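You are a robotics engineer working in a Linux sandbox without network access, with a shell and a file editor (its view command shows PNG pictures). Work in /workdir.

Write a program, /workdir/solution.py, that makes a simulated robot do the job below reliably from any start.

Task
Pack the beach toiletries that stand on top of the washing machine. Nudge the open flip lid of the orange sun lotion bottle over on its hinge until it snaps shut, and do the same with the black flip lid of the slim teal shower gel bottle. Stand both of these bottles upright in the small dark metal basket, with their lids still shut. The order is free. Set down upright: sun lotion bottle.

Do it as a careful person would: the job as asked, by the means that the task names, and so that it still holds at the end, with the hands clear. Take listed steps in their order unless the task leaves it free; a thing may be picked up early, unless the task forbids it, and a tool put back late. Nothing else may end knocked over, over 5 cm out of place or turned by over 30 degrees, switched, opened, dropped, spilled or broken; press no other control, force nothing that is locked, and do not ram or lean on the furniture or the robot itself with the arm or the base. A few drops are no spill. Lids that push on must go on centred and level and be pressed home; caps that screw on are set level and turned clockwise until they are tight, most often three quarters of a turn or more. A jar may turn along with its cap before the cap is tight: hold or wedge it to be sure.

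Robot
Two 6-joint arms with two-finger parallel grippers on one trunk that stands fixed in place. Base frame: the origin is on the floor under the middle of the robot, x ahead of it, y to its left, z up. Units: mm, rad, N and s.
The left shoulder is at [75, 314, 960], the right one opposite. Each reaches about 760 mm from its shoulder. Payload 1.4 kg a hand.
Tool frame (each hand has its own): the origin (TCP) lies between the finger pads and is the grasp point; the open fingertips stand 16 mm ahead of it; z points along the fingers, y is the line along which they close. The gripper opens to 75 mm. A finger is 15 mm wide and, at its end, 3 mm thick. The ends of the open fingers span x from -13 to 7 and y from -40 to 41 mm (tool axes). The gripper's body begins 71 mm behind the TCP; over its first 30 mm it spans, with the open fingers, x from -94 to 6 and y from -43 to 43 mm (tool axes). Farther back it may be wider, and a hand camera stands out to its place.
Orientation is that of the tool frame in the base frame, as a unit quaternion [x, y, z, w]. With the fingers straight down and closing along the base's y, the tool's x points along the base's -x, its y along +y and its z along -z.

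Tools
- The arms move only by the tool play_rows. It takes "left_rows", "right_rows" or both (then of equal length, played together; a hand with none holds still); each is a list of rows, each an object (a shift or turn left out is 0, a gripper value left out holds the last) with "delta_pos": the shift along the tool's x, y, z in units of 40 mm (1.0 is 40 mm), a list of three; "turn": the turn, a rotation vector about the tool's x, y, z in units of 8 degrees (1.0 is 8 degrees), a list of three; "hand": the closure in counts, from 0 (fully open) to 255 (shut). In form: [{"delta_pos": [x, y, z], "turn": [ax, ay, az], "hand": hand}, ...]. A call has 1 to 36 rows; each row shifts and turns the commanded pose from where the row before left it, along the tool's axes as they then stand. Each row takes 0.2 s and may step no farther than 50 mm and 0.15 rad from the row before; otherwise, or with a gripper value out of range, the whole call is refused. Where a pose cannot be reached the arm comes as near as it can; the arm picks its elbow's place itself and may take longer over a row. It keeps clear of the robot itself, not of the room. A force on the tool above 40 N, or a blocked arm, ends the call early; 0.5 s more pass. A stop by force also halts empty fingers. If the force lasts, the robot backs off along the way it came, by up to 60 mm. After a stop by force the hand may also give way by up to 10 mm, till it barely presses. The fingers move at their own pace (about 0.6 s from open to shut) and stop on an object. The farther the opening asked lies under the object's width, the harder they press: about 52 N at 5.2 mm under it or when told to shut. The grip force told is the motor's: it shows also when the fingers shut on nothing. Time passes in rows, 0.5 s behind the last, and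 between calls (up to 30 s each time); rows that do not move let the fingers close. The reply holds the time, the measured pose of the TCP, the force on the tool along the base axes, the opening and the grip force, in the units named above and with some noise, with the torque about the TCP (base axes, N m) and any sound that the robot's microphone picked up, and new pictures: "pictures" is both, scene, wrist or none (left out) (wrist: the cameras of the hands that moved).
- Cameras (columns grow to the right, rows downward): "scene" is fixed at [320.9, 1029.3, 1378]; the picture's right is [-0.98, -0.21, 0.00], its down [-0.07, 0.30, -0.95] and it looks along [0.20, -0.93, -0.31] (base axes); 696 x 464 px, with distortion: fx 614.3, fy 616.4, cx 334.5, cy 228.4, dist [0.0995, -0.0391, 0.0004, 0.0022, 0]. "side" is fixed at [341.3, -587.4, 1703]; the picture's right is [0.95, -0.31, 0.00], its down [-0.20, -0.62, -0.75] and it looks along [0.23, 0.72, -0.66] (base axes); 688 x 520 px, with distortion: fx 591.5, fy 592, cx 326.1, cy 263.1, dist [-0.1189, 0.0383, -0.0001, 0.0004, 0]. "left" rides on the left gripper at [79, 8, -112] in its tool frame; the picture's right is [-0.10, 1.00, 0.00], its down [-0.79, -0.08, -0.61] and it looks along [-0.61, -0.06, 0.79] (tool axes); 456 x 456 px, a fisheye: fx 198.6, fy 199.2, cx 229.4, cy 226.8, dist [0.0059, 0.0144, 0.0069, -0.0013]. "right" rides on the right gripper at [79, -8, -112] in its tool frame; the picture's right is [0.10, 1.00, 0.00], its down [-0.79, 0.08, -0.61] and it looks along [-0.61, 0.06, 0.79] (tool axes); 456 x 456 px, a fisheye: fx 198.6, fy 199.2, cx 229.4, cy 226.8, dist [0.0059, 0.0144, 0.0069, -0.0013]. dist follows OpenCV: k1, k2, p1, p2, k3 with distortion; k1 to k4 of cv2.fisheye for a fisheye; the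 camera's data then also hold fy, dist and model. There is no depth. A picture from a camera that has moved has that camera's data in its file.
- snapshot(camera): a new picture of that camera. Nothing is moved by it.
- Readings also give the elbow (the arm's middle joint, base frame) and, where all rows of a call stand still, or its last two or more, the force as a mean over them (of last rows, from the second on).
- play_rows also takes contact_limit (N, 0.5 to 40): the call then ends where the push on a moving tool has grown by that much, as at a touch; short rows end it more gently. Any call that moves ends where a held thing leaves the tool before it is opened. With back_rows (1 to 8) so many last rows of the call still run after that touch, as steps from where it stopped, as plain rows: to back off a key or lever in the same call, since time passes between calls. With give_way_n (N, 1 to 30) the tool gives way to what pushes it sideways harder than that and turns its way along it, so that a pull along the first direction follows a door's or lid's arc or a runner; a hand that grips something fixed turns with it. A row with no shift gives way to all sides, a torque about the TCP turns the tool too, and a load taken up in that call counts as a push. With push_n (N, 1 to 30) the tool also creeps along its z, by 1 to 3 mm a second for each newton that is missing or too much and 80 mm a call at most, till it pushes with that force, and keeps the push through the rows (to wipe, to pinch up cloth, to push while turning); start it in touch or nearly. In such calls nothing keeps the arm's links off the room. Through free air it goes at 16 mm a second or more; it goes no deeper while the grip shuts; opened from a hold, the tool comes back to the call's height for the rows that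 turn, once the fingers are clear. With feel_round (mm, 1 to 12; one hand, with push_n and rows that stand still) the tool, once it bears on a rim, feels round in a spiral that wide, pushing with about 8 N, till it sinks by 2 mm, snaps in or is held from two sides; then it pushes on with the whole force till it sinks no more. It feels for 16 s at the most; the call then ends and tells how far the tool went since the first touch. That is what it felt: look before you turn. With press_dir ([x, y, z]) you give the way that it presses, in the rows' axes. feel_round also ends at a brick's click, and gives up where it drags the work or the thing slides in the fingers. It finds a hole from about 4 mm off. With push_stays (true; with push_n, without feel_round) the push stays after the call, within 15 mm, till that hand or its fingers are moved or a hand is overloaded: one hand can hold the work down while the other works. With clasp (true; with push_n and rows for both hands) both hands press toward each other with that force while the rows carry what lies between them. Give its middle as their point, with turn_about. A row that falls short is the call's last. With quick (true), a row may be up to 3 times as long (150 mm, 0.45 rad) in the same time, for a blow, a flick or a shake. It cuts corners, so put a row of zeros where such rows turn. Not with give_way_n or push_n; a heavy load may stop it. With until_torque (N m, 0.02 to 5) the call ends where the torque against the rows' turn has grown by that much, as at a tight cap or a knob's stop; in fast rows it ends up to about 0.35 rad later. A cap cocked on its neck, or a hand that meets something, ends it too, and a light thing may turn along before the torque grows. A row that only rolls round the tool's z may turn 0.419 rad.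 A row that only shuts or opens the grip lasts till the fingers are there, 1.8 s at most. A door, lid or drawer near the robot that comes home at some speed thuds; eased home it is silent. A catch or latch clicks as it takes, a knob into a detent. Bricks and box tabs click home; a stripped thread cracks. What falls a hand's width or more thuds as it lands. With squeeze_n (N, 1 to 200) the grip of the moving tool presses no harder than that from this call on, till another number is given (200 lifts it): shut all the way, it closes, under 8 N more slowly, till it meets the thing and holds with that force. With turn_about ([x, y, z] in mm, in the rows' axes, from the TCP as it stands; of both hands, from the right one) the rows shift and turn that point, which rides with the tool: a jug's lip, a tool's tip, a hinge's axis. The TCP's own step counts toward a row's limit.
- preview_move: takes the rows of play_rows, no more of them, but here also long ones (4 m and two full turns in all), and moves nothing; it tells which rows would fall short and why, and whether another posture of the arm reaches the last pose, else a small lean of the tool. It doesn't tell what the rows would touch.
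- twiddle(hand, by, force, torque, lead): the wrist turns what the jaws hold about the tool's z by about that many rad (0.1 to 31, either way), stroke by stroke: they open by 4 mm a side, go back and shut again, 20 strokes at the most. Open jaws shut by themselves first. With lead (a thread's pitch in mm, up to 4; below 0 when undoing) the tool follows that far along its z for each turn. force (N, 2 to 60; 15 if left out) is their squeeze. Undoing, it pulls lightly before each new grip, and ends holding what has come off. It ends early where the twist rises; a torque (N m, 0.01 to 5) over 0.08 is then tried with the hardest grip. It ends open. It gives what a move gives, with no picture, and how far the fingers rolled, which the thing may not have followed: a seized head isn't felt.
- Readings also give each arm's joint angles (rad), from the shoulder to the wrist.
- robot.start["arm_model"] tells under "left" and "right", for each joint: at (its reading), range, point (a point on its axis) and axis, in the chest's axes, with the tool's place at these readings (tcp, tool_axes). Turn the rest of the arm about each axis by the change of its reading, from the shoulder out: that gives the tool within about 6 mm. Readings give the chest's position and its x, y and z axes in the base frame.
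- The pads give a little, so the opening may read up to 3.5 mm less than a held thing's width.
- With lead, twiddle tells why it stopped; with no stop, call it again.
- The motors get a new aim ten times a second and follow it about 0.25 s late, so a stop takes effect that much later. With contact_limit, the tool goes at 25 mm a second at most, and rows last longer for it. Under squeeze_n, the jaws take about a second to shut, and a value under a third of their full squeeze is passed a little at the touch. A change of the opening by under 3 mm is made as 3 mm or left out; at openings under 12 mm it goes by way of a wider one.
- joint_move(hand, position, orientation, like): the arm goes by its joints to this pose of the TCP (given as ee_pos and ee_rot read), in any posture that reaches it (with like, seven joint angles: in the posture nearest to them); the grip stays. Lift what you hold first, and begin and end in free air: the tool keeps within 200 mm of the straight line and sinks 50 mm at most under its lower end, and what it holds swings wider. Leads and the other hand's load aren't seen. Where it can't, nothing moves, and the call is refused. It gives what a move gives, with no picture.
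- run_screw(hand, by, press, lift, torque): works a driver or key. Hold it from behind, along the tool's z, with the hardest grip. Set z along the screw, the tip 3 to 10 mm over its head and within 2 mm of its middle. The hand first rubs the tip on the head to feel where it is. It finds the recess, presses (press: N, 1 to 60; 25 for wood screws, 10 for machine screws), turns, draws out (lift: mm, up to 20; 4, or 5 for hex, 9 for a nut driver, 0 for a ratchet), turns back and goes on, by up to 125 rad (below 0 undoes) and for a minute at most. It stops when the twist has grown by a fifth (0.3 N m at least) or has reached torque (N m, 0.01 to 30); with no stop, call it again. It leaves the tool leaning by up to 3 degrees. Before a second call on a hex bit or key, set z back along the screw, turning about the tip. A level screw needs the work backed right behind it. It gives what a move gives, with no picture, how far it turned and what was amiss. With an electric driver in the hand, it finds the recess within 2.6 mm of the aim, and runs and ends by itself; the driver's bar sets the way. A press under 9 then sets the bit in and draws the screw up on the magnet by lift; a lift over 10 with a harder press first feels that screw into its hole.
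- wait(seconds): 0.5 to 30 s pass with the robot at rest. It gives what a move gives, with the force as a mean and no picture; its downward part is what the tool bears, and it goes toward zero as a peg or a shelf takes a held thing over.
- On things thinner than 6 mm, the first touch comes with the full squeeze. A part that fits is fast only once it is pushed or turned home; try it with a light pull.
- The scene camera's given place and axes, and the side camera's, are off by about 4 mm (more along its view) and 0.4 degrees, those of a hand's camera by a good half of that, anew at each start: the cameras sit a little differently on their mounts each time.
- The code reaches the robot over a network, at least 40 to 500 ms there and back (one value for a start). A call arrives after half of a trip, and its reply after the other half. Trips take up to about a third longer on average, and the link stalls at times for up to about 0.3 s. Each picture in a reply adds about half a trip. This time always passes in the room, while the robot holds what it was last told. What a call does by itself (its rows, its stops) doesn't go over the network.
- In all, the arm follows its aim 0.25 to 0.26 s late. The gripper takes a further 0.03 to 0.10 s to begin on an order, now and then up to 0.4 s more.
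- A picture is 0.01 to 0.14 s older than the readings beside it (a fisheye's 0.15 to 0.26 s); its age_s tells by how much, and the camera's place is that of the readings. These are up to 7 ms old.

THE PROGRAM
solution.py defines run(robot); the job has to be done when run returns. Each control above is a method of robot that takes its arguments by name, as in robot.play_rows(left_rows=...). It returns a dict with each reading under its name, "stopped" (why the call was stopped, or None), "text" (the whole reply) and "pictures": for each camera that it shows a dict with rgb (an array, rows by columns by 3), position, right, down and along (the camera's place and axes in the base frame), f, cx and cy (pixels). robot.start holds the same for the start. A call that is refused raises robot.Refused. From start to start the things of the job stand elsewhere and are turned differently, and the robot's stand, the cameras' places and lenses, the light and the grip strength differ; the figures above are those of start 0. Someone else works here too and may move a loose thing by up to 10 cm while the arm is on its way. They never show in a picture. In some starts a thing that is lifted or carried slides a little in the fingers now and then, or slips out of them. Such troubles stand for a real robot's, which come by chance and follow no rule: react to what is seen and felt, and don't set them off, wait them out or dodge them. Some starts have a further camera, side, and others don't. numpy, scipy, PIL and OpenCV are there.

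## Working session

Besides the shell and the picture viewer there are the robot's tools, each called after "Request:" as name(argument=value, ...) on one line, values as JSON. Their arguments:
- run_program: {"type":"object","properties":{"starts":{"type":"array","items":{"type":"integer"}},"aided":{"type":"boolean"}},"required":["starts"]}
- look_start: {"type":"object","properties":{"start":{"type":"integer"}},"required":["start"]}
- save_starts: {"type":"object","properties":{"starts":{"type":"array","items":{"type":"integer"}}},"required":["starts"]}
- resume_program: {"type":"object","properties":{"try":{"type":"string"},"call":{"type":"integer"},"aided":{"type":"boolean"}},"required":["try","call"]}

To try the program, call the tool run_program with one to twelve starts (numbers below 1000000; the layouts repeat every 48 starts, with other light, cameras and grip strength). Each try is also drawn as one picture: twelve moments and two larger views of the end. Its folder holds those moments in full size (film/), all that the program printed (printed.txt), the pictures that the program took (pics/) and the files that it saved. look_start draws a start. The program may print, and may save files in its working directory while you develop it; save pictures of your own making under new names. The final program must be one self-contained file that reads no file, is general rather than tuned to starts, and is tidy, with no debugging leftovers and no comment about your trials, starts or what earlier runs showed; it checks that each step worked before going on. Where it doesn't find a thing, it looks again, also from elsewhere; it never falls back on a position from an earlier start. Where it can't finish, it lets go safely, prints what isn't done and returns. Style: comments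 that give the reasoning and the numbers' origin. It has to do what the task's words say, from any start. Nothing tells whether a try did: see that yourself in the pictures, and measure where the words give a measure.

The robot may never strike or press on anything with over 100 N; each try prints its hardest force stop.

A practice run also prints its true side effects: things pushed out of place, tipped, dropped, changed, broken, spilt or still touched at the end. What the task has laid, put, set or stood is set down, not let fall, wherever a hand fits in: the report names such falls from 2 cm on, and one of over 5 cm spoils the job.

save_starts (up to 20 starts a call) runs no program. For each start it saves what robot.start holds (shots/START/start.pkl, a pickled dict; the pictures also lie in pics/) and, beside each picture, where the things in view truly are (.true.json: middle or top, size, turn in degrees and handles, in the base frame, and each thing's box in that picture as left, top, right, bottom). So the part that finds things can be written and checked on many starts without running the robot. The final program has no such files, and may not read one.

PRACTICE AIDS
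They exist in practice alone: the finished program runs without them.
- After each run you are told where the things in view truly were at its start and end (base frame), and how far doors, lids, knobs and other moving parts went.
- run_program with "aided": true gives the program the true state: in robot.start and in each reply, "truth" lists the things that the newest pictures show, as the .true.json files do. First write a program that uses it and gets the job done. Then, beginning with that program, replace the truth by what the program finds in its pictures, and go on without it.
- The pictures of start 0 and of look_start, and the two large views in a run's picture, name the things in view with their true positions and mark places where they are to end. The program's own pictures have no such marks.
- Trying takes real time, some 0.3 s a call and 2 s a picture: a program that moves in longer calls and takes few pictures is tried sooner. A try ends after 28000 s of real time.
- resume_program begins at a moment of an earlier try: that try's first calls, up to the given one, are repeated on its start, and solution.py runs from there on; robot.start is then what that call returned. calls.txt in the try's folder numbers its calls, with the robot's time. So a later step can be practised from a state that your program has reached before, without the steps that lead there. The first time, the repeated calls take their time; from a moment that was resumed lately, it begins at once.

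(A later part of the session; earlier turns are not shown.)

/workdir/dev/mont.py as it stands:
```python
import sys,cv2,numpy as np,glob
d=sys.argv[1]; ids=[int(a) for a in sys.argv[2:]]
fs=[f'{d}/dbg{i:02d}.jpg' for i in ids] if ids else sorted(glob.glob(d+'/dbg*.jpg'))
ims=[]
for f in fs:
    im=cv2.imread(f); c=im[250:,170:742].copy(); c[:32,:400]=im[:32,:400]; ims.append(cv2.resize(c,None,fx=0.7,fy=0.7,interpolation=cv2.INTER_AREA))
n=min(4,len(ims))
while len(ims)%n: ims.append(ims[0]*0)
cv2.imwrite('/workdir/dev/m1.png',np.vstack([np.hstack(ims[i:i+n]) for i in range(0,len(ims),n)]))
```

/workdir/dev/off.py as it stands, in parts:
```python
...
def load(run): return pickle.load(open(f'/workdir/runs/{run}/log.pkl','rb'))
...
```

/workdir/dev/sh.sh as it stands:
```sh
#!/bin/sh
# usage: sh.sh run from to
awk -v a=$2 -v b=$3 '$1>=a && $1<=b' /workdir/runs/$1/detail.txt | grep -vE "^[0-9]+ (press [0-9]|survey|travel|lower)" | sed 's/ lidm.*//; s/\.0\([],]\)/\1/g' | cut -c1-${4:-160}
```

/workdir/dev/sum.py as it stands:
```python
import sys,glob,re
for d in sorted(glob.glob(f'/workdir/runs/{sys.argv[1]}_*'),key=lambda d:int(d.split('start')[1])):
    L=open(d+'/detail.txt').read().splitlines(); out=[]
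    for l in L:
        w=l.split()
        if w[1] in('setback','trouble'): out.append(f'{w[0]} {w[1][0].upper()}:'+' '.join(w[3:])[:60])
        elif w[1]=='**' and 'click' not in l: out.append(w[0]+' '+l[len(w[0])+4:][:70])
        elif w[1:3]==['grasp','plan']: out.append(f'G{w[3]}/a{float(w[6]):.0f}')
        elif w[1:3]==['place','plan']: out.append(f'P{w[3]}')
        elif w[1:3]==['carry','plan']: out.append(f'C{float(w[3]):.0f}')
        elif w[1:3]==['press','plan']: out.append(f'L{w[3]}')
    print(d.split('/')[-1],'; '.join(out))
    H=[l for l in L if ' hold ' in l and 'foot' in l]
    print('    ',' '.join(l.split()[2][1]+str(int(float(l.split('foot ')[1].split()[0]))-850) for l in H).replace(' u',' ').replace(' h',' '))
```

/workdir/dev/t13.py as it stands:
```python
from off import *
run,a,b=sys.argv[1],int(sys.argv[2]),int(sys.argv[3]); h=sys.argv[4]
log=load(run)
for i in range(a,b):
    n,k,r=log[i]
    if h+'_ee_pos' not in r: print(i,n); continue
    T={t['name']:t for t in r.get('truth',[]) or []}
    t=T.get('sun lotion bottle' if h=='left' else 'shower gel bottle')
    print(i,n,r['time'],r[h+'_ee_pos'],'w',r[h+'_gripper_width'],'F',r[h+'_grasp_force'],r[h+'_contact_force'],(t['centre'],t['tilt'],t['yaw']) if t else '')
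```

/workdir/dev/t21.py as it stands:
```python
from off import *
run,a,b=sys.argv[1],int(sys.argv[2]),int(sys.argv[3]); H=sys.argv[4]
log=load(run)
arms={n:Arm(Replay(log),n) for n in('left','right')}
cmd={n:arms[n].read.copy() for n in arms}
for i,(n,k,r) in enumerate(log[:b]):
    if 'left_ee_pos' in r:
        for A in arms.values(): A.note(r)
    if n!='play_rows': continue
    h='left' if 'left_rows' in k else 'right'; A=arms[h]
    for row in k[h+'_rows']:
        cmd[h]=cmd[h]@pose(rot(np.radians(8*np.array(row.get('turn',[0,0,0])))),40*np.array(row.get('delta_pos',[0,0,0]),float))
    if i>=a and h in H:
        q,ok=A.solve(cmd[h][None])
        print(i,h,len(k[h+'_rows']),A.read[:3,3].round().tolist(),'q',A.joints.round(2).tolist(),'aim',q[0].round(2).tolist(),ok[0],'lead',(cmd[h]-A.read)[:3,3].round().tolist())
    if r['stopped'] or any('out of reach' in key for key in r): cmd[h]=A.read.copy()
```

Request:
run_program(starts=[3,51,56,59,79,49,66,77,78,80], aided=true)

```text
start 3: the program ran to its end; ended at 524 s after 326 calls; force stops 1, the hardest at 40 N; side effects: none; picture: runs/029_start3/film.png
truly, at the start (base frame, mm): orange sun lotion bottle flip lid middle [549.0, 301.0, 1016.0], turned to 80.0 degrees (shut 0.0, open 150.0); teal shower gel bottle flip lid middle [531.0, -118.0, 1036.0], turned to 80.0 degrees (shut 0.0, open 150.0); sun lotion bottle middle [562.0, 295.0, 926.0], turned 67.0 degrees; top basket top [587.0, 99.0, 854.0], turned 112.0 degrees; shower gel bottle middle [517.0, -117.0, 936.0], turned -93.0 degrees; tumble dryer water tank middle [548.0, -362.0, 768.0], slid to 0.0 (shut 0.0, open 200.0); washing machine start button middle [494.0, -175.0, 760.0], slid to -0.0 (shut 0.0,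 open 2.0); tumble dryer program dial middle [466.0, -545.0, 776.0], turned to 0.0 degrees (shut 0.0, open 315.0); washing machine power button middle [494.0, -70.0, 760.0], slid to -0.0 (shut 0.0, open 2.0); washing machine soap drawer middle [577.0, 266.0, 770.0], slid to 0.0 (shut 0.0, open 200.0); washing machine program dial middle [486.0, 85.0, 776.0], turned to 0.0 degrees (shut 0.0, open 315.0); wire basket middle [587.0, 99.0, 902.0], turned 112.0 degrees; t-shirt middle [767.0, -504.0, 880.0], its own corners [[713.0, -349.0, 858.0], [829.0, -342.0, 855.0], [685.0, -449.0, 856.0], [851.0, -446.0, 861.0]], 26% lying open; tumble dryer power button middle [474.0, -700.0, 760.0], slid to -0.0 (shut 0.0, open 2.0)
truly, at the end (base frame, mm): orange sun lotion bottle flip lid middle [638.0, 143.0, 1010.0], turned to -0.0 degrees (shut 0.0, open 150.0); teal shower gel bottle flip lid middle [554.0, 88.0, 1030.0], turned to -0.0 degrees (shut 0.0, open 150.0); sun lotion bottle middle [639.0, 143.0, 930.0], turned -51.0 degrees; top basket top [587.0, 99.0, 854.0], turned 112.0 degrees; shower gel bottle middle [554.0, 88.0, 940.0], turned -87.0 degrees; wire basket middle [587.0, 99.0, 902.0], turned 112.0 degrees; laundry liquid bottle cap middle [780.0, 250.0, 1043.0], turned -90.0 degrees; washing machine start button middle [494.0, -175.0, 760.0], slid to -0.0 (shut 0.0, open 2.0); washing machine soap drawer middle [577.0, 266.0, 770.0], slid to 0.0 (shut 0.0, open 200.0); washing machine program dial middle [486.0, 85.0, 776.0], turned to 0.0 degrees (shut 0.0, open 315.0); tumble dryer water tank middle [548.0, -362.0, 768.0], slid to 0.0 (shut 0.0, open 200.0); fabric conditioner bottle cap middle [780.0, 110.0, 1043.0], turned -90.0 degrees; laundry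 liquid bottle middle [780.0, 250.0, 950.0], turned -90.0 degrees; washing machine power button middle [494.0, -70.0, 760.0], slid to -0.0 (shut 0.0, open 2.0)
truly, parts that move: orange sun lotion bottle flip lid turns from 0 (shut) to 150 (open) degrees: 80 at the start, -0 to 80 on the way, -0 at the end; teal shower gel bottle flip lid turns from 0 (shut) to 150 (open) degrees: 80 at the start, -0 to 80 on the way, -0 at the end; tumble dryer water tank slides from 0 (shut) to 200 (open) mm: 0 at the start, 0 to 0 on the way, 0 at the end; washing machine start button slides from 0 (shut) to 2 (open) mm: -0 at the start, -0 to -0 on the way, -0 at the end; tumble dryer program dial turns from 0 (shut) to 315 (open) degrees: 0 at the start, 0 to 0 on the way, 0 at the end; washing machine power button slides from 0 (shut) to 2 (open) mm: -0 at the start, -0 to -0 on the way, -0 at the end; washing machine soap drawer slides from 0 (shut) to 200 (open) mm: 0 at the start, 0 to 0 on the way, 0 at the end; washing machine program dial turns from 0 (shut) to 315 (open) degrees: 0 at the start, 0 to 0 on the way, 0 at the end
Done: both bottles stand shut in the basket.

start 51: the program ran to its end; ended at 419 s after 328 calls; force stops 0; side effects: none; picture: runs/029_start51/film.png
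truly, at the start (base frame, mm): orange sun lotion bottle flip lid middle [549.0, 301.0, 1016.0], turned to 80.0 degrees (shut 0.0, open 150.0); teal shower gel bottle flip lid middle [531.0, -118.0, 1036.0], turned to 80.0 degrees (shut 0.0, open 150.0); sun lotion bottle middle [562.0, 295.0, 926.0], turned 67.0 degrees; top basket top [587.0, 99.0, 854.0], turned 112.0 degrees; shower gel bottle middle [517.0, -117.0, 936.0], turned -93.0 degrees; tumble dryer water tank middle [548.0, -362.0, 768.0], slid to 0.0 (shut 0.0, open 200.0); washing machine start button middle [494.0, -175.0, 760.0], slid to -0.0 (shut 0.0, open 2.0); tumble dryer program dial middle [466.0, -545.0, 776.0], turned to 0.0 degrees (shut 0.0, open 315.0); washing machine power button middle [494.0, -70.0, 760.0], slid to -0.0 (shut 0.0, open 2.0); washing machine soap drawer middle [577.0, 266.0, 770.0], slid to 0.0 (shut 0.0, open 200.0); washing machine program dial middle [486.0, 85.0, 776.0], turned to 0.0 degrees (shut 0.0, open 315.0); wire basket middle [587.0, 99.0, 902.0], turned 112.0 degrees; t-shirt middle [767.0, -504.0, 880.0], its own corners [[713.0, -349.0, 858.0], [829.0, -342.0, 855.0], [685.0, -449.0, 856.0], [851.0, -446.0, 861.0]], 26% lying open; tumble dryer power button middle [474.0, -700.0, 760.0], slid to -0.0 (shut 0.0, open 2.0)
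truly, at the end (base frame, mm): orange sun lotion bottle flip lid middle [638.0, 145.0, 1010.0], turned to -0.0 degrees (shut 0.0, open 150.0); teal shower gel bottle flip lid middle [555.0, 79.0, 1030.0], turned to -0.0 degrees (shut 0.0, open 150.0); sun lotion bottle middle [638.0, 145.0, 930.0], turned -52.0 degrees; top basket top [587.0, 99.0, 854.0], turned 112.0 degrees; shower gel bottle middle [555.0, 79.0, 940.0], turned -87.0 degrees; wire basket middle [587.0, 99.0, 902.0], turned 112.0 degrees; washing machine start button middle [494.0, -175.0, 760.0], slid to -0.0 (shut 0.0, open 2.0); laundry liquid bottle cap middle [780.0, 250.0, 1043.0], turned -90.0 degrees; tumble dryer water tank middle [548.0, -362.0, 768.0], slid to 0.0 (shut 0.0, open 200.0); washing machine soap drawer middle [577.0, 266.0, 770.0], slid to 0.0 (shut 0.0, open 200.0); washing machine program dial middle [486.0, 85.0, 776.0], turned to 0.0 degrees (shut 0.0, open 315.0); fabric conditioner bottle cap middle [780.0, 110.0, 1043.0], turned -90.0 degrees; washing machine power button middle [494.0, -70.0, 760.0], slid to -0.0 (shut 0.0, open 2.0); laundry liquid bottle middle [780.0, 250.0, 950.0], turned -90.0 degrees
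truly, parts that move: orange sun lotion bottle flip lid turns from 0 (shut) to 150 (open) degrees: 80 at the start, -0 to 80 on the way, -0 at the end; teal shower gel bottle flip lid turns from 0 (shut) to 150 (open) degrees: 80 at the start, -0 to 80 on the way, -0 at the end; tumble dryer water tank slides from 0 (shut) to 200 (open) mm: 0 at the start, 0 to 0 on the way, 0 at the end; washing machine start button slides from 0 (shut) to 2 (open) mm: -0 at the start, -0 to -0 on the way, -0 at the end; tumble dryer program dial turns from 0 (shut) to 315 (open) degrees: 0 at the start, 0 to 0 on the way, 0 at the end; washing machine power button slides from 0 (shut) to 2 (open) mm: -0 at the start, -0 to -0 on the way, -0 at the end; washing machine soap drawer slides from 0 (shut) to 200 (open) mm: 0 at the start, 0 to 0 on the way, 0 at the end; washing machine program dial turns from 0 (shut) to 315 (open) degrees: 0 at the start, 0 to 0 on the way, 0 at the end
Done: both bottles stand shut in the basket.

start 56: the program ran to its end; ended at 452 s after 333 calls; force stops 0; side effects: none; picture: runs/029_start56/film.png
truly, at the start (base frame, mm): orange sun lotion bottle flip lid middle [669.0, 246.0, 1016.0], turned to 80.0 degrees (shut 0.0, open 150.0); teal shower gel bottle flip lid middle [713.0, -167.0, 1036.0], turned to 80.0 degrees (shut 0.0, open 150.0); sun lotion bottle middle [674.0, 232.0, 926.0], turned 21.0 degrees; top basket top [590.0, 16.0, 854.0], turned 97.0 degrees; shower gel bottle middle [700.0, -161.0, 936.0], turned -116.0 degrees; washing machine start button middle [494.0, -275.0, 760.0], slid to -0.0 (shut 0.0, open 2.0); washing machine power button middle [494.0, -170.0, 760.0], slid to -0.0 (shut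 0.0, open 2.0); tumble dryer water tank middle [548.0, -462.0, 768.0], slid to 0.0 (shut 0.0, open 200.0); washing machine soap drawer middle [577.0, 166.0, 770.0], slid to 0.0 (shut 0.0, open 200.0); washing machine program dial middle [486.0, -15.0, 776.0], turned to 0.0 degrees (shut 0.0, open 315.0); wire basket middle [590.0, 16.0, 902.0], turned 97.0 degrees; tumble dryer program dial middle [466.0, -645.0, 776.0], turned to 0.0 degrees (shut 0.0, open 315.0); laundry liquid bottle middle [780.0, 150.0, 950.0], turned -90.0 degrees; laundry liquid bottle cap middle [780.0, 150.0, 1043.0], turned -90.0 degrees
truly, at the end (base frame, mm): orange sun lotion bottle flip lid middle [557.0, 47.0, 1010.0], turned to -0.0 degrees (shut 0.0, open 150.0); teal shower gel bottle flip lid middle [563.0, -23.0, 1030.0], turned to -0.0 degrees (shut 0.0, open 150.0); sun lotion bottle middle [557.0, 47.0, 930.0], turned -7.0 degrees; top basket top [590.0, 16.0, 854.0], turned 97.0 degrees; shower gel bottle middle [563.0, -24.0, 940.0], turned -158.0 degrees; washing machine start button middle [494.0, -275.0, 760.0], slid to -0.0 (shut 0.0, open 2.0); washing machine power button middle [494.0, -170.0, 760.0], slid to -0.0 (shut 0.0, open 2.0); laundry liquid bottle cap middle [780.0, 150.0, 1043.0], turned -90.0 degrees; wire basket middle [590.0, 16.0, 902.0], turned 97.0 degrees; tumble dryer water tank middle [548.0, -462.0, 768.0], slid to 0.0 (shut 0.0, open 200.0); washing machine program dial middle [486.0, -15.0, 776.0], turned to 0.0 degrees (shut 0.0, open 315.0); washing machine soap drawer middle [577.0, 166.0, 770.0], slid to 0.0 (shut 0.0, open 200.0)
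truly, parts that move: orange sun lotion bottle flip lid turns from 0 (shut) to 150 (open) degrees: 80 at the start, -0 to 80 on the way, -0 at the end; teal shower gel bottle flip lid turns from 0 (shut) to 150 (open) degrees: 80 at the start, -0 to 80.1 on the way, -0 at the end; washing machine start button slides from 0 (shut) to 2 (open) mm: -0 at the start, -0 to -0 on the way, -0 at the end; washing machine power button slides from 0 (shut) to 2 (open) mm: -0 at the start, -0 to -0 on the way, -0 at the end; tumble dryer water tank slides from 0 (shut) to 200 (open) mm: 0 at the start, 0 to 0 on the way, 0 at the end; washing machine soap drawer slides from 0 (shut) to 200 (open) mm: 0 at the start, 0 to 0 on the way, 0 at the end; washing machine program dial turns from 0 (shut) to 315 (open) degrees: 0 at the start, 0 to 0 on the way, 0 at the end; tumble dryer program dial turns from 0 (shut) to 315 (open) degrees: 0 at the start, 0 to 0 on the way, 0 at the end
Setback: the left arm was stopped in row 13 (left hand): the arm was blocked.
Done: both bottles stand shut in the basket.

start 59: the program ran to its end; ended at 358 s after 324 calls; force stops 0; side effects: none; picture: runs/029_start59/film.png
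truly, at the start (base frame, mm): orange sun lotion bottle flip lid middle [596.0, 252.0, 1016.0], turned to 80.0 degrees (shut 0.0, open 150.0); teal shower gel bottle flip lid middle [708.0, -218.0, 1036.0], turned to 80.0 degrees (shut 0.0, open 150.0); sun lotion bottle middle [600.0, 238.0, 926.0], turned 16.0 degrees; top basket top [592.0, 3.0, 854.0], turned 29.0 degrees; shower gel bottle middle [696.0, -225.0, 936.0], turned -59.0 degrees; washing machine start button middle [494.0, -225.0, 760.0], slid to -0.0 (shut 0.0, open 2.0); tumble dryer water tank middle [548.0, -412.0, 768.0], slid to 0.0 (shut 0.0, open 200.0); washing machine soap drawer middle [577.0, 216.0, 770.0], slid to 0.0 (shut 0.0, open 200.0); washing machine power button middle [494.0, -120.0, 760.0], slid to -0.0 (shut 0.0, open 2.0); washing machine program dial middle [486.0, 35.0, 776.0], turned to 0.0 degrees (shut 0.0, open 315.0); tumble dryer program dial middle [466.0, -595.0, 776.0], turned to 0.0 degrees (shut 0.0, open 315.0); wire basket middle [592.0, 3.0, 902.0], turned 29.0 degrees; laundry liquid bottle middle [780.0, 200.0, 950.0], turned -90.0 degrees; laundry liquid bottle cap middle [780.0, 200.0, 1043.0], turned -90.0 degrees; t-shirt middle [767.0, -554.0, 880.0], its own corners [[713.0, -399.0, 858.0], [829.0, -392.0, 855.0], [685.0, -499.0, 856.0], [851.0, -496.0, 861.0]], 26% lying open
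truly, at the end (base frame, mm): orange sun lotion bottle flip lid middle [593.0, 33.0, 1010.0], turned to -0.0 degrees (shut 0.0, open 150.0); teal shower gel bottle flip lid middle [606.0, -56.0, 1030.0], turned to -0.0 degrees (shut 0.0, open 150.0); sun lotion bottle middle [593.0, 33.0, 930.0], turned -32.0 degrees; top basket top [592.0, 3.0, 854.0], turned 29.0 degrees; shower gel bottle middle [606.0, -56.0, 940.0], turned 29.0 degrees; washing machine start button middle [494.0, -225.0, 760.0], slid to -0.0 (shut 0.0, open 2.0); laundry liquid bottle cap middle [780.0, 200.0, 1043.0], turned -90.0 degrees; washing machine soap drawer middle [577.0, 216.0, 770.0], slid to 0.0 (shut 0.0, open 200.0); washing machine power button middle [494.0, -120.0, 760.0], slid to -0.0 (shut 0.0, open 2.0); wire basket middle [592.0, 3.0, 902.0], turned 29.0 degrees; tumble dryer water tank middle [548.0, -412.0, 768.0], slid to 0.0 (shut 0.0, open 200.0); washing machine program dial middle [486.0, 35.0, 776.0], turned to 0.0 degrees (shut 0.0, open 315.0); laundry liquid bottle middle [780.0, 200.0, 950.0], turned -90.0 degrees; fabric conditioner bottle cap middle [780.0, 60.0, 1043.0], turned -90.0 degrees
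truly, parts that move: orange sun lotion bottle flip lid turns from 0 (shut) to 150 (open) degrees: 80 at the start, -0 to 80 on the way, -0 at the end; teal shower gel bottle flip lid turns from 0 (shut) to 150 (open) degrees: 80 at the start, -0 to 80 on the way, -0 at the end; washing machine start button slides from 0 (shut) to 2 (open) mm: -0 at the start, -0 to -0 on the way, -0 at the end; tumble dryer water tank slides from 0 (shut) to 200 (open) mm: 0 at the start, 0 to 0 on the way, 0 at the end; washing machine soap drawer slides from 0 (shut) to 200 (open) mm: 0 at the start, 0 to 0 on the way, 0 at the end; washing machine power button slides from 0 (shut) to 2 (open) mm: -0 at the start, -0 to -0 on the way, -0 at the end; washing machine program dial turns from 0 (shut) to 315 (open) degrees: 0 at the start, 0 to 0 on the way, 0 at the end; tumble dryer program dial turns from 0 (shut) to 315 (open) degrees: 0 at the start, 0 to 0 on the way, 0 at the end
Done: both bottles stand shut in the basket.

start 79: the program ran to its end; ended at 333 s after 292 calls; force stops 0; side effects: none; picture: runs/029_start79/film.png
truly, at the start (base frame, mm): orange sun lotion bottle flip lid middle [716.0, 217.0, 1016.0], turned to 80.0 degrees (shut 0.0, open 150.0); teal shower gel bottle flip lid middle [716.0, -181.0, 1036.0], turned to 80.0 degrees (shut 0.0, open 150.0); sun lotion bottle middle [730.0, 220.0, 926.0], turned 102.0 degrees; top basket top [645.0, 45.0, 854.0], turned -160.0 degrees; shower gel bottle middle [704.0, -173.0, 936.0], turned -124.0 degrees; washing machine start button middle [544.0, -225.0, 760.0], slid to -0.0 (shut 0.0, open 2.0); tumble dryer water tank middle [598.0, -412.0, 768.0], slid to 0.0 (shut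 0.0, open 200.0); washing machine power button middle [544.0, -120.0, 760.0], slid to -0.0 (shut 0.0, open 2.0); washing machine soap drawer middle [627.0, 216.0, 770.0], slid to 0.0 (shut 0.0, open 200.0); washing machine program dial middle [536.0, 35.0, 776.0], turned to 0.0 degrees (shut 0.0, open 315.0); tumble dryer program dial middle [516.0, -595.0, 776.0], turned to 0.0 degrees (shut 0.0, open 315.0); wire basket middle [645.0, 45.0, 902.0], turned -160.0 degrees; laundry liquid bottle middle [830.0, 200.0, 950.0], turned -90.0 degrees
truly, at the end (base frame, mm): orange sun lotion bottle flip lid middle [615.0, 95.0, 1010.0], turned to -0.0 degrees (shut 0.0, open 150.0); teal shower gel bottle flip lid middle [655.0, 1.0, 1030.0], turned to -0.0 degrees (shut 0.0, open 150.0); sun lotion bottle middle [615.0, 95.0, 930.0], turned -177.0 degrees; top basket top [645.0, 45.0, 854.0], turned -159.0 degrees; shower gel bottle middle [655.0, 0.0, 940.0], turned -154.0 degrees; washing machine start button middle [544.0, -225.0, 760.0], slid to -0.0 (shut 0.0, open 2.0); washing machine power button middle [544.0, -120.0, 760.0], slid to -0.0 (shut 0.0, open 2.0); wire basket middle [645.0, 45.0, 902.0], turned -159.0 degrees; washing machine soap drawer middle [627.0, 216.0, 770.0], slid to 0.0 (shut 0.0, open 200.0); tumble dryer water tank middle [598.0, -412.0, 768.0], slid to 0.0 (shut 0.0, open 200.0); laundry liquid bottle cap middle [830.0, 200.0, 1043.0], turned -90.0 degrees
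truly, parts that move: orange sun lotion bottle flip lid turns from 0 (shut) to 150 (open) degrees: 80 at the start, -0 to 80 on the way, -0 at the end; teal shower gel bottle flip lid turns from 0 (shut) to 150 (open) degrees: 80 at the start, -0 to 80 on the way, -0 at the end; washing machine start button slides from 0 (shut) to 2 (open) mm: -0 at the start, -0 to -0 on the way, -0 at the end; tumble dryer water tank slides from 0 (shut) to 200 (open) mm: 0 at the start, 0 to 0 on the way, 0 at the end; washing machine power button slides from 0 (shut) to 2 (open) mm: -0 at the start, -0 to -0 on the way, -0 at the end; washing machine soap drawer slides from 0 (shut) to 200 (open) mm: 0 at the start, 0 to 0 on the way, 0 at the end; washing machine program dial turns from 0 (shut) to 315 (open) degrees: 0 at the start, 0 to 0 on the way, 0 at the end; tumble dryer program dial turns from 0 (shut) to 315 (open) degrees: 0 at the start, 0 to 0 on the way, 0 at the end
Done: both bottles stand shut in the basket.

start 49: the program ran to its end; ended at 410 s after 332 calls; force stops 0; side effects: none; picture: runs/029_start49/film.png
truly, at the start (base frame, mm): orange sun lotion bottle flip lid middle [507.0, 200.0, 1016.0], turned to 80.0 degrees (shut 0.0, open 150.0); teal shower gel bottle flip lid middle [627.0, -284.0, 1036.0], turned to 80.0 degrees (shut 0.0, open 150.0); sun lotion bottle middle [521.0, 198.0, 926.0], turned 82.0 degrees; top basket top [603.0, -1.0, 854.0], turned 171.0 degrees; shower gel bottle middle [613.0, -286.0, 936.0], turned -81.0 degrees; washing machine start button middle [494.0, -275.0, 760.0], slid to -0.0 (shut 0.0, open 2.0); washing machine power button middle [494.0, -170.0, 760.0], slid to -0.0 (shut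 0.0, open 2.0); tumble dryer water tank middle [548.0, -462.0, 768.0], slid to 0.0 (shut 0.0, open 200.0); washing machine soap drawer middle [577.0, 166.0, 770.0], slid to 0.0 (shut 0.0, open 200.0); washing machine program dial middle [486.0, -15.0, 776.0], turned to 0.0 degrees (shut 0.0, open 315.0); tumble dryer program dial middle [466.0, -645.0, 776.0], turned to 0.0 degrees (shut 0.0, open 315.0); wire basket middle [603.0, -1.0, 902.0], turned 171.0 degrees; laundry liquid bottle middle [780.0, 150.0, 950.0], turned -90.0 degrees; laundry liquid bottle cap middle [780.0, 150.0, 1043.0], turned -90.0 degrees
truly, at the end (base frame, mm): orange sun lotion bottle flip lid middle [639.0, 49.0, 1010.0], turned to -0.0 degrees (shut 0.0, open 150.0); teal shower gel bottle flip lid middle [592.0, -39.0, 1030.0], turned to -0.0 degrees (shut 0.0, open 150.0); sun lotion bottle middle [639.0, 49.0, 930.0], turned 152.0 degrees; top basket top [603.0, -1.0, 854.0], turned 171.0 degrees; shower gel bottle middle [592.0, -38.0, 940.0], turned 32.0 degrees; washing machine start button middle [494.0, -275.0, 760.0], slid to -0.0 (shut 0.0, open 2.0); washing machine power button middle [494.0, -170.0, 760.0], slid to -0.0 (shut 0.0, open 2.0); laundry liquid bottle cap middle [780.0, 150.0, 1043.0], turned -90.0 degrees; washing machine soap drawer middle [577.0, 166.0, 770.0], slid to 0.0 (shut 0.0, open 200.0); wire basket middle [603.0, -1.0, 902.0], turned 171.0 degrees; washing machine program dial middle [486.0, -15.0, 776.0], turned to 0.0 degrees (shut 0.0, open 315.0); tumble dryer water tank middle [548.0, -462.0, 768.0], slid to 0.0 (shut 0.0, open 200.0); laundry liquid bottle middle [780.0, 150.0, 950.0], turned -90.0 degrees
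truly, parts that move: orange sun lotion bottle flip lid turns from 0 (shut) to 150 (open) degrees: 80 at the start, -0 to 80 on the way, -0 at the end; teal shower gel bottle flip lid turns from 0 (shut) to 150 (open) degrees: 80 at the start, -0 to 80 on the way, -0 at the end; washing machine start button slides from 0 (shut) to 2 (open) mm: -0 at the start, -0 to -0 on the way, -0 at the end; washing machine power button slides from 0 (shut) to 2 (open) mm: -0 at the start, -0 to -0 on the way, -0 at the end; tumble dryer water tank slides from 0 (shut) to 200 (open) mm: 0 at the start, 0 to 0 on the way, 0 at the end; washing machine soap drawer slides from 0 (shut) to 200 (open) mm: 0 at the start, 0 to 0 on the way, 0 at the end; washing machine program dial turns from 0 (shut) to 315 (open) degrees: 0 at the start, 0 to 0 on the way, 0 at the end; tumble dryer program dial turns from 0 (shut) to 315 (open) degrees: 0 at the start, 0 to 0 on the way, 0 at the end
Done: both bottles stand shut in the basket.

start 66: the program ran to its end; ended at 435 s after 372 calls; force stops 0; side effects: none; picture: runs/029_start66/film.png
truly, at the start (base frame, mm): orange sun lotion bottle flip lid middle [568.0, 315.0, 1016.0], turned to 80.0 degrees (shut 0.0, open 150.0); teal shower gel bottle flip lid middle [726.0, -127.0, 1036.0], turned to 80.0 degrees (shut 0.0, open 150.0); sun lotion bottle middle [582.0, 310.0, 926.0], turned 70.0 degrees; top basket top [626.0, 157.0, 854.0], turned -94.0 degrees; shower gel bottle middle [722.0, -113.0, 936.0], turned -163.0 degrees; washing machine start button middle [544.0, -175.0, 760.0], slid to -0.0 (shut 0.0, open 2.0); tumble dryer water tank middle [598.0, -362.0, 768.0], slid to 0.0 (shut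 0.0, open 200.0); tumble dryer program dial middle [516.0, -545.0, 776.0], turned to 0.0 degrees (shut 0.0, open 315.0); washing machine power button middle [544.0, -70.0, 760.0], slid to -0.0 (shut 0.0, open 2.0); washing machine program dial middle [536.0, 85.0, 776.0], turned to 0.0 degrees (shut 0.0, open 315.0); tumble dryer power button middle [524.0, -700.0, 760.0], slid to -0.0 (shut 0.0, open 2.0)
truly, at the end (base frame, mm): orange sun lotion bottle flip lid middle [659.0, 196.0, 1010.0], turned to -0.0 degrees (shut 0.0, open 150.0); teal shower gel bottle flip lid middle [568.0, 147.0, 1030.0], turned to -0.0 degrees (shut 0.0, open 150.0); sun lotion bottle middle [659.0, 196.0, 930.0], turned -16.0 degrees; top basket top [626.0, 157.0, 854.0], turned -94.0 degrees; shower gel bottle middle [569.0, 147.0, 940.0], turned -112.0 degrees; wire basket middle [626.0, 157.0, 902.0], turned -94.0 degrees; washing machine start button middle [544.0, -175.0, 760.0], slid to -0.0 (shut 0.0, open 2.0); washing machine program dial middle [536.0, 85.0, 776.0], turned to 0.0 degrees (shut 0.0, open 315.0); tumble dryer water tank middle [598.0, -362.0, 768.0], slid to 0.0 (shut 0.0, open 200.0); washing machine soap drawer middle [627.0, 266.0, 770.0], slid to 0.0 (shut 0.0, open 200.0); washing machine power button middle [544.0, -70.0, 760.0], slid to -0.0 (shut 0.0, open 2.0); laundry liquid bottle cap middle [830.0, 250.0, 1043.0], turned -90.0 degrees
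truly, parts that move: orange sun lotion bottle flip lid turns from 0 (shut) to 150 (open) degrees: 80 at the start, -0 to 80 on the way, -0 at the end; teal shower gel bottle flip lid turns from 0 (shut) to 150 (open) degrees: 80 at the start, -0 to 80 on the way, -0 at the end; washing machine start button slides from 0 (shut) to 2 (open) mm: -0 at the start, -0 to -0 on the way, -0 at the end; tumble dryer water tank slides from 0 (shut) to 200 (open) mm: 0 at the start, 0 to 0 on the way, 0 at the end; tumble dryer program dial turns from 0 (shut) to 315 (open) degrees: 0 at the start, 0 to 0 on the way, 0 at the end; washing machine power button slides from 0 (shut) to 2 (open) mm: -0 at the start, -0 to -0 on the way, -0 at the end; washing machine program dial turns from 0 (shut) to 315 (open) degrees: 0 at the start, 0 to 0 on the way, 0 at the end; tumble dryer power button slides from 0 (shut) to 2 (open) mm: -0 at the start, -0 to -0 on the way, -0 at the end
Done: both bottles stand shut in the basket.

start 77: the program ran to its end; ended at 355 s after 315 calls; force stops 0; side effects: none; picture: runs/029_start77/film.png
truly, at the start (base frame, mm): orange sun lotion bottle flip lid middle [539.0, 243.0, 1016.0], turned to 80.0 degrees (shut 0.0, open 150.0); teal shower gel bottle flip lid middle [679.0, -181.0, 1036.0], turned to 80.0 degrees (shut 0.0, open 150.0); sun lotion bottle middle [526.0, 236.0, 926.0], turned -61.0 degrees; top basket top [597.0, 19.0, 854.0], turned 126.0 degrees; shower gel bottle middle [665.0, -184.0, 936.0], turned -80.0 degrees; washing machine start button middle [494.0, -225.0, 760.0], slid to -0.0 (shut 0.0, open 2.0); tumble dryer water tank middle [548.0, -412.0, 768.0], slid to 0.0 (shut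 0.0, open 200.0); washing machine soap drawer middle [577.0, 216.0, 770.0], slid to 0.0 (shut 0.0, open 200.0); washing machine power button middle [494.0, -120.0, 760.0], slid to -0.0 (shut 0.0, open 2.0); washing machine program dial middle [486.0, 35.0, 776.0], turned to 0.0 degrees (shut 0.0, open 315.0); tumble dryer program dial middle [466.0, -595.0, 776.0], turned to 0.0 degrees (shut 0.0, open 315.0); wire basket middle [597.0, 19.0, 902.0], turned 126.0 degrees; laundry liquid bottle middle [780.0, 200.0, 950.0], turned -90.0 degrees; laundry liquid bottle cap middle [780.0, 200.0, 1043.0], turned -90.0 degrees; t-shirt middle [767.0, -554.0, 880.0], its own corners [[713.0, -399.0, 858.0], [829.0, -392.0, 855.0], [685.0, -499.0, 856.0], [851.0, -496.0, 861.0]], 26% lying open
truly, at the end (base frame, mm): orange sun lotion bottle flip lid middle [635.0, 73.0, 1010.0], turned to -0.0 degrees (shut 0.0, open 150.0); teal shower gel bottle flip lid middle [586.0, -14.0, 1030.0], turned to -0.0 degrees (shut 0.0, open 150.0); sun lotion bottle middle [635.0, 73.0, 930.0], turned -29.0 degrees; top basket top [597.0, 19.0, 854.0], turned 126.0 degrees; shower gel bottle middle [586.0, -13.0, 940.0], turned 27.0 degrees; washing machine start button middle [494.0, -225.0, 760.0], slid to -0.0 (shut 0.0, open 2.0); laundry liquid bottle cap middle [780.0, 200.0, 1043.0], turned -90.0 degrees; washing machine soap drawer middle [577.0, 216.0, 770.0], slid to 0.0 (shut 0.0, open 200.0); washing machine power button middle [494.0, -120.0, 760.0], slid to -0.0 (shut 0.0, open 2.0); wire basket middle [597.0, 19.0, 902.0], turned 126.0 degrees; tumble dryer water tank middle [548.0, -412.0, 768.0], slid to 0.0 (shut 0.0, open 200.0); washing machine program dial middle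 [486.0, 35.0, 776.0], turned to 0.0 degrees (shut 0.0, open 315.0); laundry liquid bottle middle [780.0, 200.0, 950.0], turned -90.0 degrees; fabric conditioner bottle cap middle [780.0, 60.0, 1043.0], turned -90.0 degrees
truly, parts that move: orange sun lotion bottle flip lid turns from 0 (shut) to 150 (open) degrees: 80 at the start, -0 to 80 on the way, -0 at the end; teal shower gel bottle flip lid turns from 0 (shut) to 150 (open) degrees: 80 at the start, -0 to 80.3 on the way, -0 at the end; washing machine start button slides from 0 (shut) to 2 (open) mm: -0 at the start, -0 to -0 on the way, -0 at the end; tumble dryer water tank slides from 0 (shut) to 200 (open) mm: 0 at the start, 0 to 0 on the way, 0 at the end; washing machine soap drawer slides from 0 (shut) to 200 (open) mm: 0 at the start, 0 to 0 on the way, 0 at the end; washing machine power button slides from 0 (shut) to 2 (open) mm: -0 at the start, -0 to -0 on the way, -0 at the end; washing machine program dial turns from 0 (shut) to 315 (open) degrees: 0 at the start, 0 to 0 on the way, 0 at the end; tumble dryer program dial turns from 0 (shut) to 315 (open) degrees: 0 at the start, 0 to 0 on the way, 0 at the end
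Done: both bottles stand shut in the basket.

start 78: the program ran to its end; ended at 323 s after 299 calls; force stops 0; side effects: none; picture: runs/029_start78/film.png
truly, at the start (base frame, mm): orange sun lotion bottle flip lid middle [574.0, 243.0, 1016.0], turned to 80.0 degrees (shut 0.0, open 150.0); teal shower gel bottle flip lid middle [683.0, -223.0, 1036.0], turned to 80.0 degrees (shut 0.0, open 150.0); sun lotion bottle middle [560.0, 241.0, 926.0], turned -84.0 degrees; top basket top [599.0, -61.0, 854.0], turned -15.0 degrees; shower gel bottle middle [680.0, -237.0, 936.0], turned -13.0 degrees; washing machine start button middle [494.0, -275.0, 760.0], slid to -0.0 (shut 0.0, open 2.0); washing machine power button middle [494.0, -170.0, 760.0], slid to -0.0 (shut 0.0, open 2.0); tumble dryer water tank middle [548.0, -462.0, 768.0], slid to 0.0 (shut 0.0, open 200.0); washing machine soap drawer middle [577.0, 166.0, 770.0], slid to 0.0 (shut 0.0, open 200.0); wire basket middle [599.0, -61.0, 902.0], turned -15.0 degrees; washing machine program dial middle [486.0, -15.0, 776.0], turned to 0.0 degrees (shut 0.0, open 315.0); tumble dryer program dial middle [466.0, -645.0, 776.0], turned to 0.0 degrees (shut 0.0, open 315.0); laundry liquid bottle middle [780.0, 150.0, 950.0], turned -90.0 degrees; laundry liquid bottle cap middle [780.0, 150.0, 1043.0], turned -90.0 degrees
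truly, at the end (base frame, mm): orange sun lotion bottle flip lid middle [619.0, -29.0, 1010.0], turned to -0.0 degrees (shut 0.0, open 150.0); teal shower gel bottle flip lid middle [619.0, -124.0, 1030.0], turned to -0.0 degrees (shut 0.0, open 150.0); sun lotion bottle middle [620.0, -29.0, 930.0], turned -54.0 degrees; top basket top [599.0, -61.0, 854.0], turned -15.0 degrees; shower gel bottle middle [619.0, -124.0, 940.0], turned -6.0 degrees; washing machine start button middle [494.0, -275.0, 760.0], slid to -0.0 (shut 0.0, open 2.0); wire basket middle [599.0, -61.0, 902.0], turned -15.0 degrees; washing machine power button middle [494.0, -170.0, 760.0], slid to -0.0 (shut 0.0, open 2.0); laundry liquid bottle cap middle [780.0, 150.0, 1043.0], turned -90.0 degrees; washing machine soap drawer middle [577.0, 166.0, 770.0], slid to 0.0 (shut 0.0, open 200.0); laundry liquid bottle middle [780.0, 150.0, 950.0], turned -90.0 degrees; washing machine program dial middle [486.0, -15.0, 776.0], turned to 0.0 degrees (shut 0.0, open 315.0); tumble dryer water tank middle [548.0, -462.0, 768.0], slid to 0.0 (shut 0.0, open 200.0)
truly, parts that move: orange sun lotion bottle flip lid turns from 0 (shut) to 150 (open) degrees: 80 at the start, -0 to 80.4 on the way, -0 at the end; teal shower gel bottle flip lid turns from 0 (shut) to 150 (open) degrees: 80 at the start, -0 to 80 on the way, -0 at the end; washing machine start button slides from 0 (shut) to 2 (open) mm: -0 at the start, -0 to -0 on the way, -0 at the end; washing machine power button slides from 0 (shut) to 2 (open) mm: -0 at the start, -0 to -0 on the way, -0 at the end; tumble dryer water tank slides from 0 (shut) to 200 (open) mm: 0 at the start, 0 to 0 on the way, 0 at the end; washing machine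 soap drawer slides from 0 (shut) to 200 (open) mm: 0 at the start, 0 to 0 on the way, 0 at the end; washing machine program dial turns from 0 (shut) to 315 (open) degrees: 0 at the start, 0 to 0 on the way, 0 at the end; tumble dryer program dial turns from 0 (shut) to 315 (open) degrees: 0 at the start, 0 to 0 on the way, 0 at the end
Done: both bottles stand shut in the basket.

start 80: the program ran to its end; ended at 418 s after 367 calls; force stops 0; side effects: none; picture: runs/029_start80/film.png
truly, at the start (base frame, mm): orange sun lotion bottle flip lid middle [661.0, 211.0, 1016.0], turned to 80.0 degrees (shut 0.0, open 150.0); teal shower gel bottle flip lid middle [652.0, -154.0, 1036.0], turned to 80.0 degrees (shut 0.0, open 150.0); sun lotion bottle middle [647.0, 214.0, 926.0], turned -102.0 degrees; top basket top [685.0, -21.0, 854.0], turned -90.0 degrees; shower gel bottle middle [653.0, -140.0, 936.0], turned 175.0 degrees; washing machine start button middle [544.0, -275.0, 760.0], slid to -0.0 (shut 0.0, open 2.0); washing machine power button middle [544.0, -170.0, 760.0], slid to -0.0 (shut 0.0, open 2.0); tumble dryer water tank middle [598.0, -462.0, 768.0], slid to 0.0 (shut 0.0, open 200.0); washing machine soap drawer middle [627.0, 166.0, 770.0], slid to 0.0 (shut 0.0, open 200.0); washing machine program dial middle [536.0, -15.0, 776.0], turned to 0.0 degrees (shut 0.0, open 315.0); tumble dryer program dial middle [516.0, -645.0, 776.0], turned to 0.0 degrees (shut 0.0, open 315.0); wire basket middle [685.0, -22.0, 902.0], turned -90.0 degrees
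truly, at the end (base frame, mm): orange sun lotion bottle flip lid middle [628.0, 8.0, 1010.0], turned to -0.0 degrees (shut 0.0, open 150.0); teal shower gel bottle flip lid middle [703.0, -46.0, 1030.0], turned to -0.0 degrees (shut 0.0, open 150.0); sun lotion bottle middle [628.0, 8.0, 930.0], turned 106.0 degrees; top basket top [685.0, -21.0, 854.0], turned -90.0 degrees; shower gel bottle middle [704.0, -46.0, 940.0], turned -128.0 degrees; washing machine start button middle [544.0, -275.0, 760.0], slid to -0.0 (shut 0.0, open 2.0); washing machine power button middle [544.0, -170.0, 760.0], slid to -0.0 (shut 0.0, open 2.0); washing machine soap drawer middle [627.0, 166.0, 770.0], slid to 0.0 (shut 0.0, open 200.0); laundry liquid bottle cap middle [830.0, 150.0, 1043.0], turned -90.0 degrees
truly, parts that move: orange sun lotion bottle flip lid turns from 0 (shut) to 150 (open) degrees: 80 at the start, -0 to 80 on the way, -0 at the end; teal shower gel bottle flip lid turns from 0 (shut) to 150 (open) degrees: 80 at the start, -0 to 80 on the way, -0 at the end; washing machine start button slides from 0 (shut) to 2 (open) mm: -0 at the start, -0 to -0 on the way, -0 at the end; washing machine power button slides from 0 (shut) to 2 (open) mm: -0 at the start, -0 to -0 on the way, -0 at the end; tumble dryer water tank slides from 0 (shut) to 200 (open) mm: 0 at the start, 0 to 0 on the way, 0 at the end; washing machine soap drawer slides from 0 (shut) to 200 (open) mm: 0 at the start, 0 to 0 on the way, 0 at the end; washing machine program dial turns from 0 (shut) to 315 (open) degrees: 0 at the start, 0 to 0 on the way, 0 at the end; tumble dryer program dial turns from 0 (shut) to 315 (open) degrees: 0 at the start, 0 to 0 on the way, 0 at the end
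Done: both bottles stand shut in the basket.
```

```bash
cd /workdir/dev; python3 sum.py 029; grep -n "\*\*" ../runs/029_start3/detail.txt | cut -c1-220; grep -n "\*\*" ../runs/029_start56/detail.txt | cut -c1-100
```

```text
029_start3 L1.0; L0.92; G0.68/a7; P0.77; C14; G1.0/a56; P1.00; C45
     u-1 11 39 48 51 53 51 54 4 0 20 36 52 52 51 50 54 4
029_start49 L1.0; L1.0; G0.88/a31; P0.85; C14; G1.0/a21; P1.00; C40
     u0 10 35 50 53 51 52 51 3 0 9 34 48 45 44 46 51 53 51 4
029_start51 L1.0; L0.97; G0.7/a6; P0.77; C14; G1.0/a55; P1.00; C45
     u0 12 39 47 56 54 54 54 4 0 16 36 52 53 51 51 4
029_start56 L0.88; 42  {'stopped in row 13 (left hand)': 'the arm was blocked; the commanded; 42 S:the left arm was stopped in row 13 (left hand): the arm was ; L0.97; G1.0/a1; P1.00; C16; G0.91/a42; 235  {'stopped in row 1 (right hand)': 'the held thing left the tool; the ; P1.00; C20
     u0 11 33 50 55 55 58 59 58 3 0 11 33 48 54 55 49 52 53 4
029_start59 L0.9; L1.0; G0.72/a25; P0.77; C17; G1.0/a2; P1.00; C28
     h0 8 35 53 52 52 51 46 59 4 0 13 43 52 62 55 54 52 4
029_start66 L1.0; L0.99; G1.0/a7; P1.00; C21; G0.86/a2; P0.86; C13
     u0 21 41 49 52 52 61 56 4 0 10 34 51 52 53 52 59 53 52 50 47 51 50 4
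029_start77 L1.0; L0.93; G0.73/a0; P0.84; C13; G1.0/a41; P1.00; C27
     u0 11 34 43 49 49 47 50 49 4 0 8 34 49 47 47 49 53 4
029_start78 L1.0; L0.98; G0.77/a2; P0.62; C16; G1.0/a24; P1.00; C33
     h0 9 31 58 51 51 4 0 11 33 46 50 53 52 56 52 53 3
029_start79 L0.8; L0.96; G0.75/a40; P0.96; C15; G1.0/a33; P1.00; C54
     u-1 3 31 56 65 64 62 3 0 12 34 57 49 53 51 4
029_start80 L0.93; L1.0; G0.81/a1; P0.79; C16; G0.66/a34; P0.86; C13
     h0 18 47 52 54 52 53 4 0 23 32 45 45 55 55 49 54 66 59 54 4
19:40 **  {'heard': 'click', 'stopped in row 6 (left hand)': 'the force on the tool passed its limit at 40 N (the readings are from after the stop); the commanded pose is now the measured one'} stopped in row 6 (left han
35:77 **  {'heard': 'click'} 
17:39 **  {'heard': 'click'} 
19:42 **  {'stopped in row 13 (left hand)': 'the arm was blocked; the commanded pose is now the meas
37:81 **  {'heard': 'click'} 
92:235 **  {'stopped in row 1 (right hand)': 'the held thing left the tool; the commanded pose is no
```

```bash
cd /workdir/dev; python3 t21.py 029_start56 39 45 left; grep -h "hold sun\|carry plan\|basket bas" ../runs/029_start79/detail.txt | sed 's/\.0\([],]\)/\1/g' | head -14 | cut -c1-150; python3 - <<'E'
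from off import *
log=load('029_start56')
print(log[42][2]['text'][:900])
E
```

```text
39 left 8 [716.0, 239.0, 996.0] q [0.33, 1.25, 0.48, 0.05, 2.81, 0.04] aim [0.33, 1.28, 0.51, 0.12, 2.8, 0.03] True lead [-5.0, 2.0, -37.0]
40 left 4 [718.0, 238.0, 1006.0] q [0.33, 1.22, 0.52, -0.02, 2.8, 0.02] aim [0.33, 1.24, 0.51, -0.01, 2.81, 0.02] True lead [-0.0, -1.0, -9.0]
41 left 7 [702.0, 221.0, 1041.0] q [0.37, 1.19, 0.43, 0.14, 2.84, 0.04] aim [0.37, 1.2, 0.4, 0.17, 2.85, 0.04] True lead [-2.0, -2.0, -1.0]
42 left 13 [596.0, 183.0, 1021.0] q [0.43, 0.52, 1.39, 0.28, 2.44, 0.38] aim [0.43, 0.5, 1.34, 0.33, 2.42, 0.38] True lead [-0.0, -3.0, 18.0]
43 left 11 [403.0, 258.0, 1136.0] q [0.07, -0.28, 1.68, 0.81, 1.4, -0.23] aim [0.06, -0.28, 1.68, 0.83, 1.38, -0.25] True lead [-3.0, 2.0, -1.0]
10 basket bas [648, 49, 850] sh [0.83, 0.8, 0.54, 0.77] err [3, 4] yaw 0
46 basket bas [648, 48, 850] sh [0.84, 0.85, 0.52, 0.76] err [3, 3] yaw 0
85 basket bas [648, 48, 849] sh [0.86, 0.84, 0.53, 0.75] err [3, 3] yaw 0
90 basket bas [648, 45, 841] sh [1] err [3, 0] yaw 0
114 hold sun [730, 223, 838] sh [1, 0.73] err [4, 2, -14] yaw 2 lean 3.4 true tilt 6 foot 849.0 lid -0.0 w25.5 g122 dbg7
124 hold sun [708, 211, 844] sh [0.96, 0.73] err [3, 2, -13] yaw 2 lean 2.8 true tilt 10 foot 853.0 lid -0.0 w25.5 g124 dbg8
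130 hold sun [701, 206, 870] sh [0.96, 0.82] err [3, 2, -14] yaw 3 lean 3.8 true tilt 8 foot 881.0 lid -0.0 w25.5 g126 dbg9
134 carry plan 15.28 [674.05, 206.38, 1016.31] [632.68, 99.96, 1016.31]
141 hold sun [675, 207, 891] sh [0.94, 0.75] err [5, 1, -18] yaw 2 lean 0.2 true tilt 4 foot 906.0 lid -0.0 w25.5 g127 dbg10
150 hold sun [653, 183, 898] sh [0.93, 0.76] err [7, 0, -18] yaw 2 lean 0.6 true tilt 3 foot 915.0 lid -0.0 w25.5 g127 dbg11
157 hold sun [637, 142, 897] sh [0.94, 0.81] err [9, -0, -19] yaw 3 lean 0.4 true tilt 3 foot 914.0 lid -0.0 w25.5 g127 dbg12
164 hold sun [623, 101, 894] sh [0.95, 0.77] err [10, 1, -19] yaw 2 lean 1.1 true tilt 3 foot 912.0 lid -0.0 w25.5 g127 dbg13
182 hold sun [629, 96, 836] sh [0.97, 1.25] err [10, 3, -19] yaw 2 lean 0.9 true tilt 3 foot 853.0 lid -0.0 w25.5 g127 dbg14
194 basket bas [647, 47, 850] sh [0.78, 0.78, 0.58, 0.72] err [2, 2] yaw 0
time: 67.2
left_ee_pos: [596.4, 183.0, 1021.4]
left_ee_rot: [-0.174, 0.81, 0.177, 0.532]
left_contact_force: [-5.8, 3.3, -3.3]
left_wrist_torque: [-0.01, -0.06, -0.02]
left_gripper_width: 0.0
left_grasp_force: 41.6
left_joint angles: [0.428, 0.515, 0.0, 1.391, 0.278, 2.435, 0.379]
left_elbow: [196.0, 238.1, 1189.8]
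right_ee_pos: [399.6, -260.3, 1133.5]
right_ee_rot: [-0.152, 0.876, 0.079, 0.451]
right_contact_force: [0.7, 0.2, -0.7]
right_wrist_torque: [0.04, -0.02, -0.03]
right_gripper_width: 75.1
right_grasp_force: 0.0
right_joint angles: [0.01, -0.29, 0.0, 1.703, 0.803, 1.3, -0.197]
right_elbow: [5.0, -301.1, 1212.9]
left joints allow a turn about the tool's z of: [2.443, -1.571]
chest position: [0.1, -0.0, 959.9]
chest axes: [[1.0, 0.0, 0.0], [0.0, 1.0, 0.0], [0.0, 0.0, 1.0]]
stops so far: 1
stopped in row 13 (left hand): the arm was blocked; the commanded pose is now the measured on
```

```bash
cd /workdir/dev; sh sh.sh 029_start79 90 114; python3 t13.py 029_start79 108 126 left; python3 mont.py ../runs/029_start79 6 7 8 12
```

```text
90 basket bas [648, 45, 841] sh [1] err [3, 0] yaw 0
90 grasp plan 0.75 -30.0 8 40.19
94 observe sun [736, 220, 841] sh [0.7] err [6, -0, -9] yaw -1 lean 0.2 true tilt 0 foot 850.0 lid -0.0 dbg4
99 observe sun [734, 219, 840] sh [0.67] err [4, -1, -10] yaw -1 lean 0.1 true tilt 0 foot 850.0 lid -0.0 dbg5
107 observe sun [733, 221, 841] sh [0.54] err [3, 1, -10] yaw 1 lean 0.1 true tilt 0 foot 850.0 lid -0.0 dbg6
111 watch [0.84] [0.87] 1.5
112 gripped 25.5
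114 hold sun [730, 223, 838] sh [1, 0.73] err [4, 2, -14] yaw 2 lean 3.4 true tilt 6 foot 849.0 lid -0.0 w25.5 g122 dbg7
108 play_rows 137.9 [739.0, 215.3, 964.5] w 75.0 F 0.1 [-2.2, -0.8, 0.5] ([730.0, 220.0, 926.0], 0, 102.0)
109 play_rows 138.7 [738.7, 216.1, 963.3] w 75.0 F 0.0 [3.9, 0.2, 1.3] ([730.0, 220.0, 926.0], 0, 102.0)
110 wait 139.8 [738.7, 216.1, 963.0] w 75.0 F 0.1 [-1.7, 0.4, 0.8] ([730.0, 220.0, 926.0], 0, 102.0)
111 snapshot
112 play_rows 143.1 [739.0, 217.9, 961.8] w 25.5 F 30.2 [8.5, -0.9, 0.2] ([722.0, 223.0, 928.0], 6, 141.0)
113 wait 144.3 [738.9, 216.7, 961.3] w 25.5 F 29.7 [0.9, 0.7, 0.2] ([722.0, 223.0, 928.0], 6, 141.0)
114 snapshot
115 play_rows 146.0 [740.3, 216.3, 961.7] w 25.5 F 29.3 [-14.5, 0.1, -1.2] ([721.0, 225.0, 929.0], 10, 141.0)
116 play_rows 147.1 [742.7, 213.7, 962.0] w 25.5 F 29.3 [-16.9, -0.1, -2.2] ([723.0, 223.0, 929.0], 11, 141.0)
117 play_rows 148.1 [743.4, 212.9, 962.4] w 25.5 F 29.5 [-9.7, -0.3, -2.2] ([724.0, 222.0, 929.0], 11, 141.0)
118 play_rows 149.1 [745.0, 213.0, 965.0] w 25.5 F 29.7 [-4.6, -0.9, -1.8] ([725.0, 222.0, 931.0], 10, 141.0)
119 play_rows 150.0 [745.4, 212.3, 968.0] w 25.5 F 29.1 [5.2, 0.0, -1.7] ([726.0, 221.0, 934.0], 10, 141.0)
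120 play_rows 151.1 [740.7, 209.0, 963.2] w 25.5 F 29.7 [8.8, 1.0, -2.7] ([723.0, 219.0, 929.0], 10, 141.0)
121 play_rows 152.2 [733.4, 201.7, 963.2] w 25.5 F 29.2 [9.5, 0.4, -1.1] ([715.0, 211.0, 929.0], 10, 141.0)
122 play_rows 153.2 [726.9, 198.0, 967.6] w 25.5 F 29.8 [10.0, -0.6, -2.5] ([708.0, 208.0, 933.0], 10, 141.0)
123 wait 154.3 [726.8, 197.9, 967.4] w 25.5 F 28.6 [8.3, 1.1, -1.9] ([708.0, 207.0, 933.0], 10, 141.0)
124 snapshot
125 play_rows 155.8 [721.0, 194.4, 973.4] w 25.5 F 29.7 [9.7, 1.2, -1.8] ([704.0, 203.0, 939.0], 8, 141.0)
```

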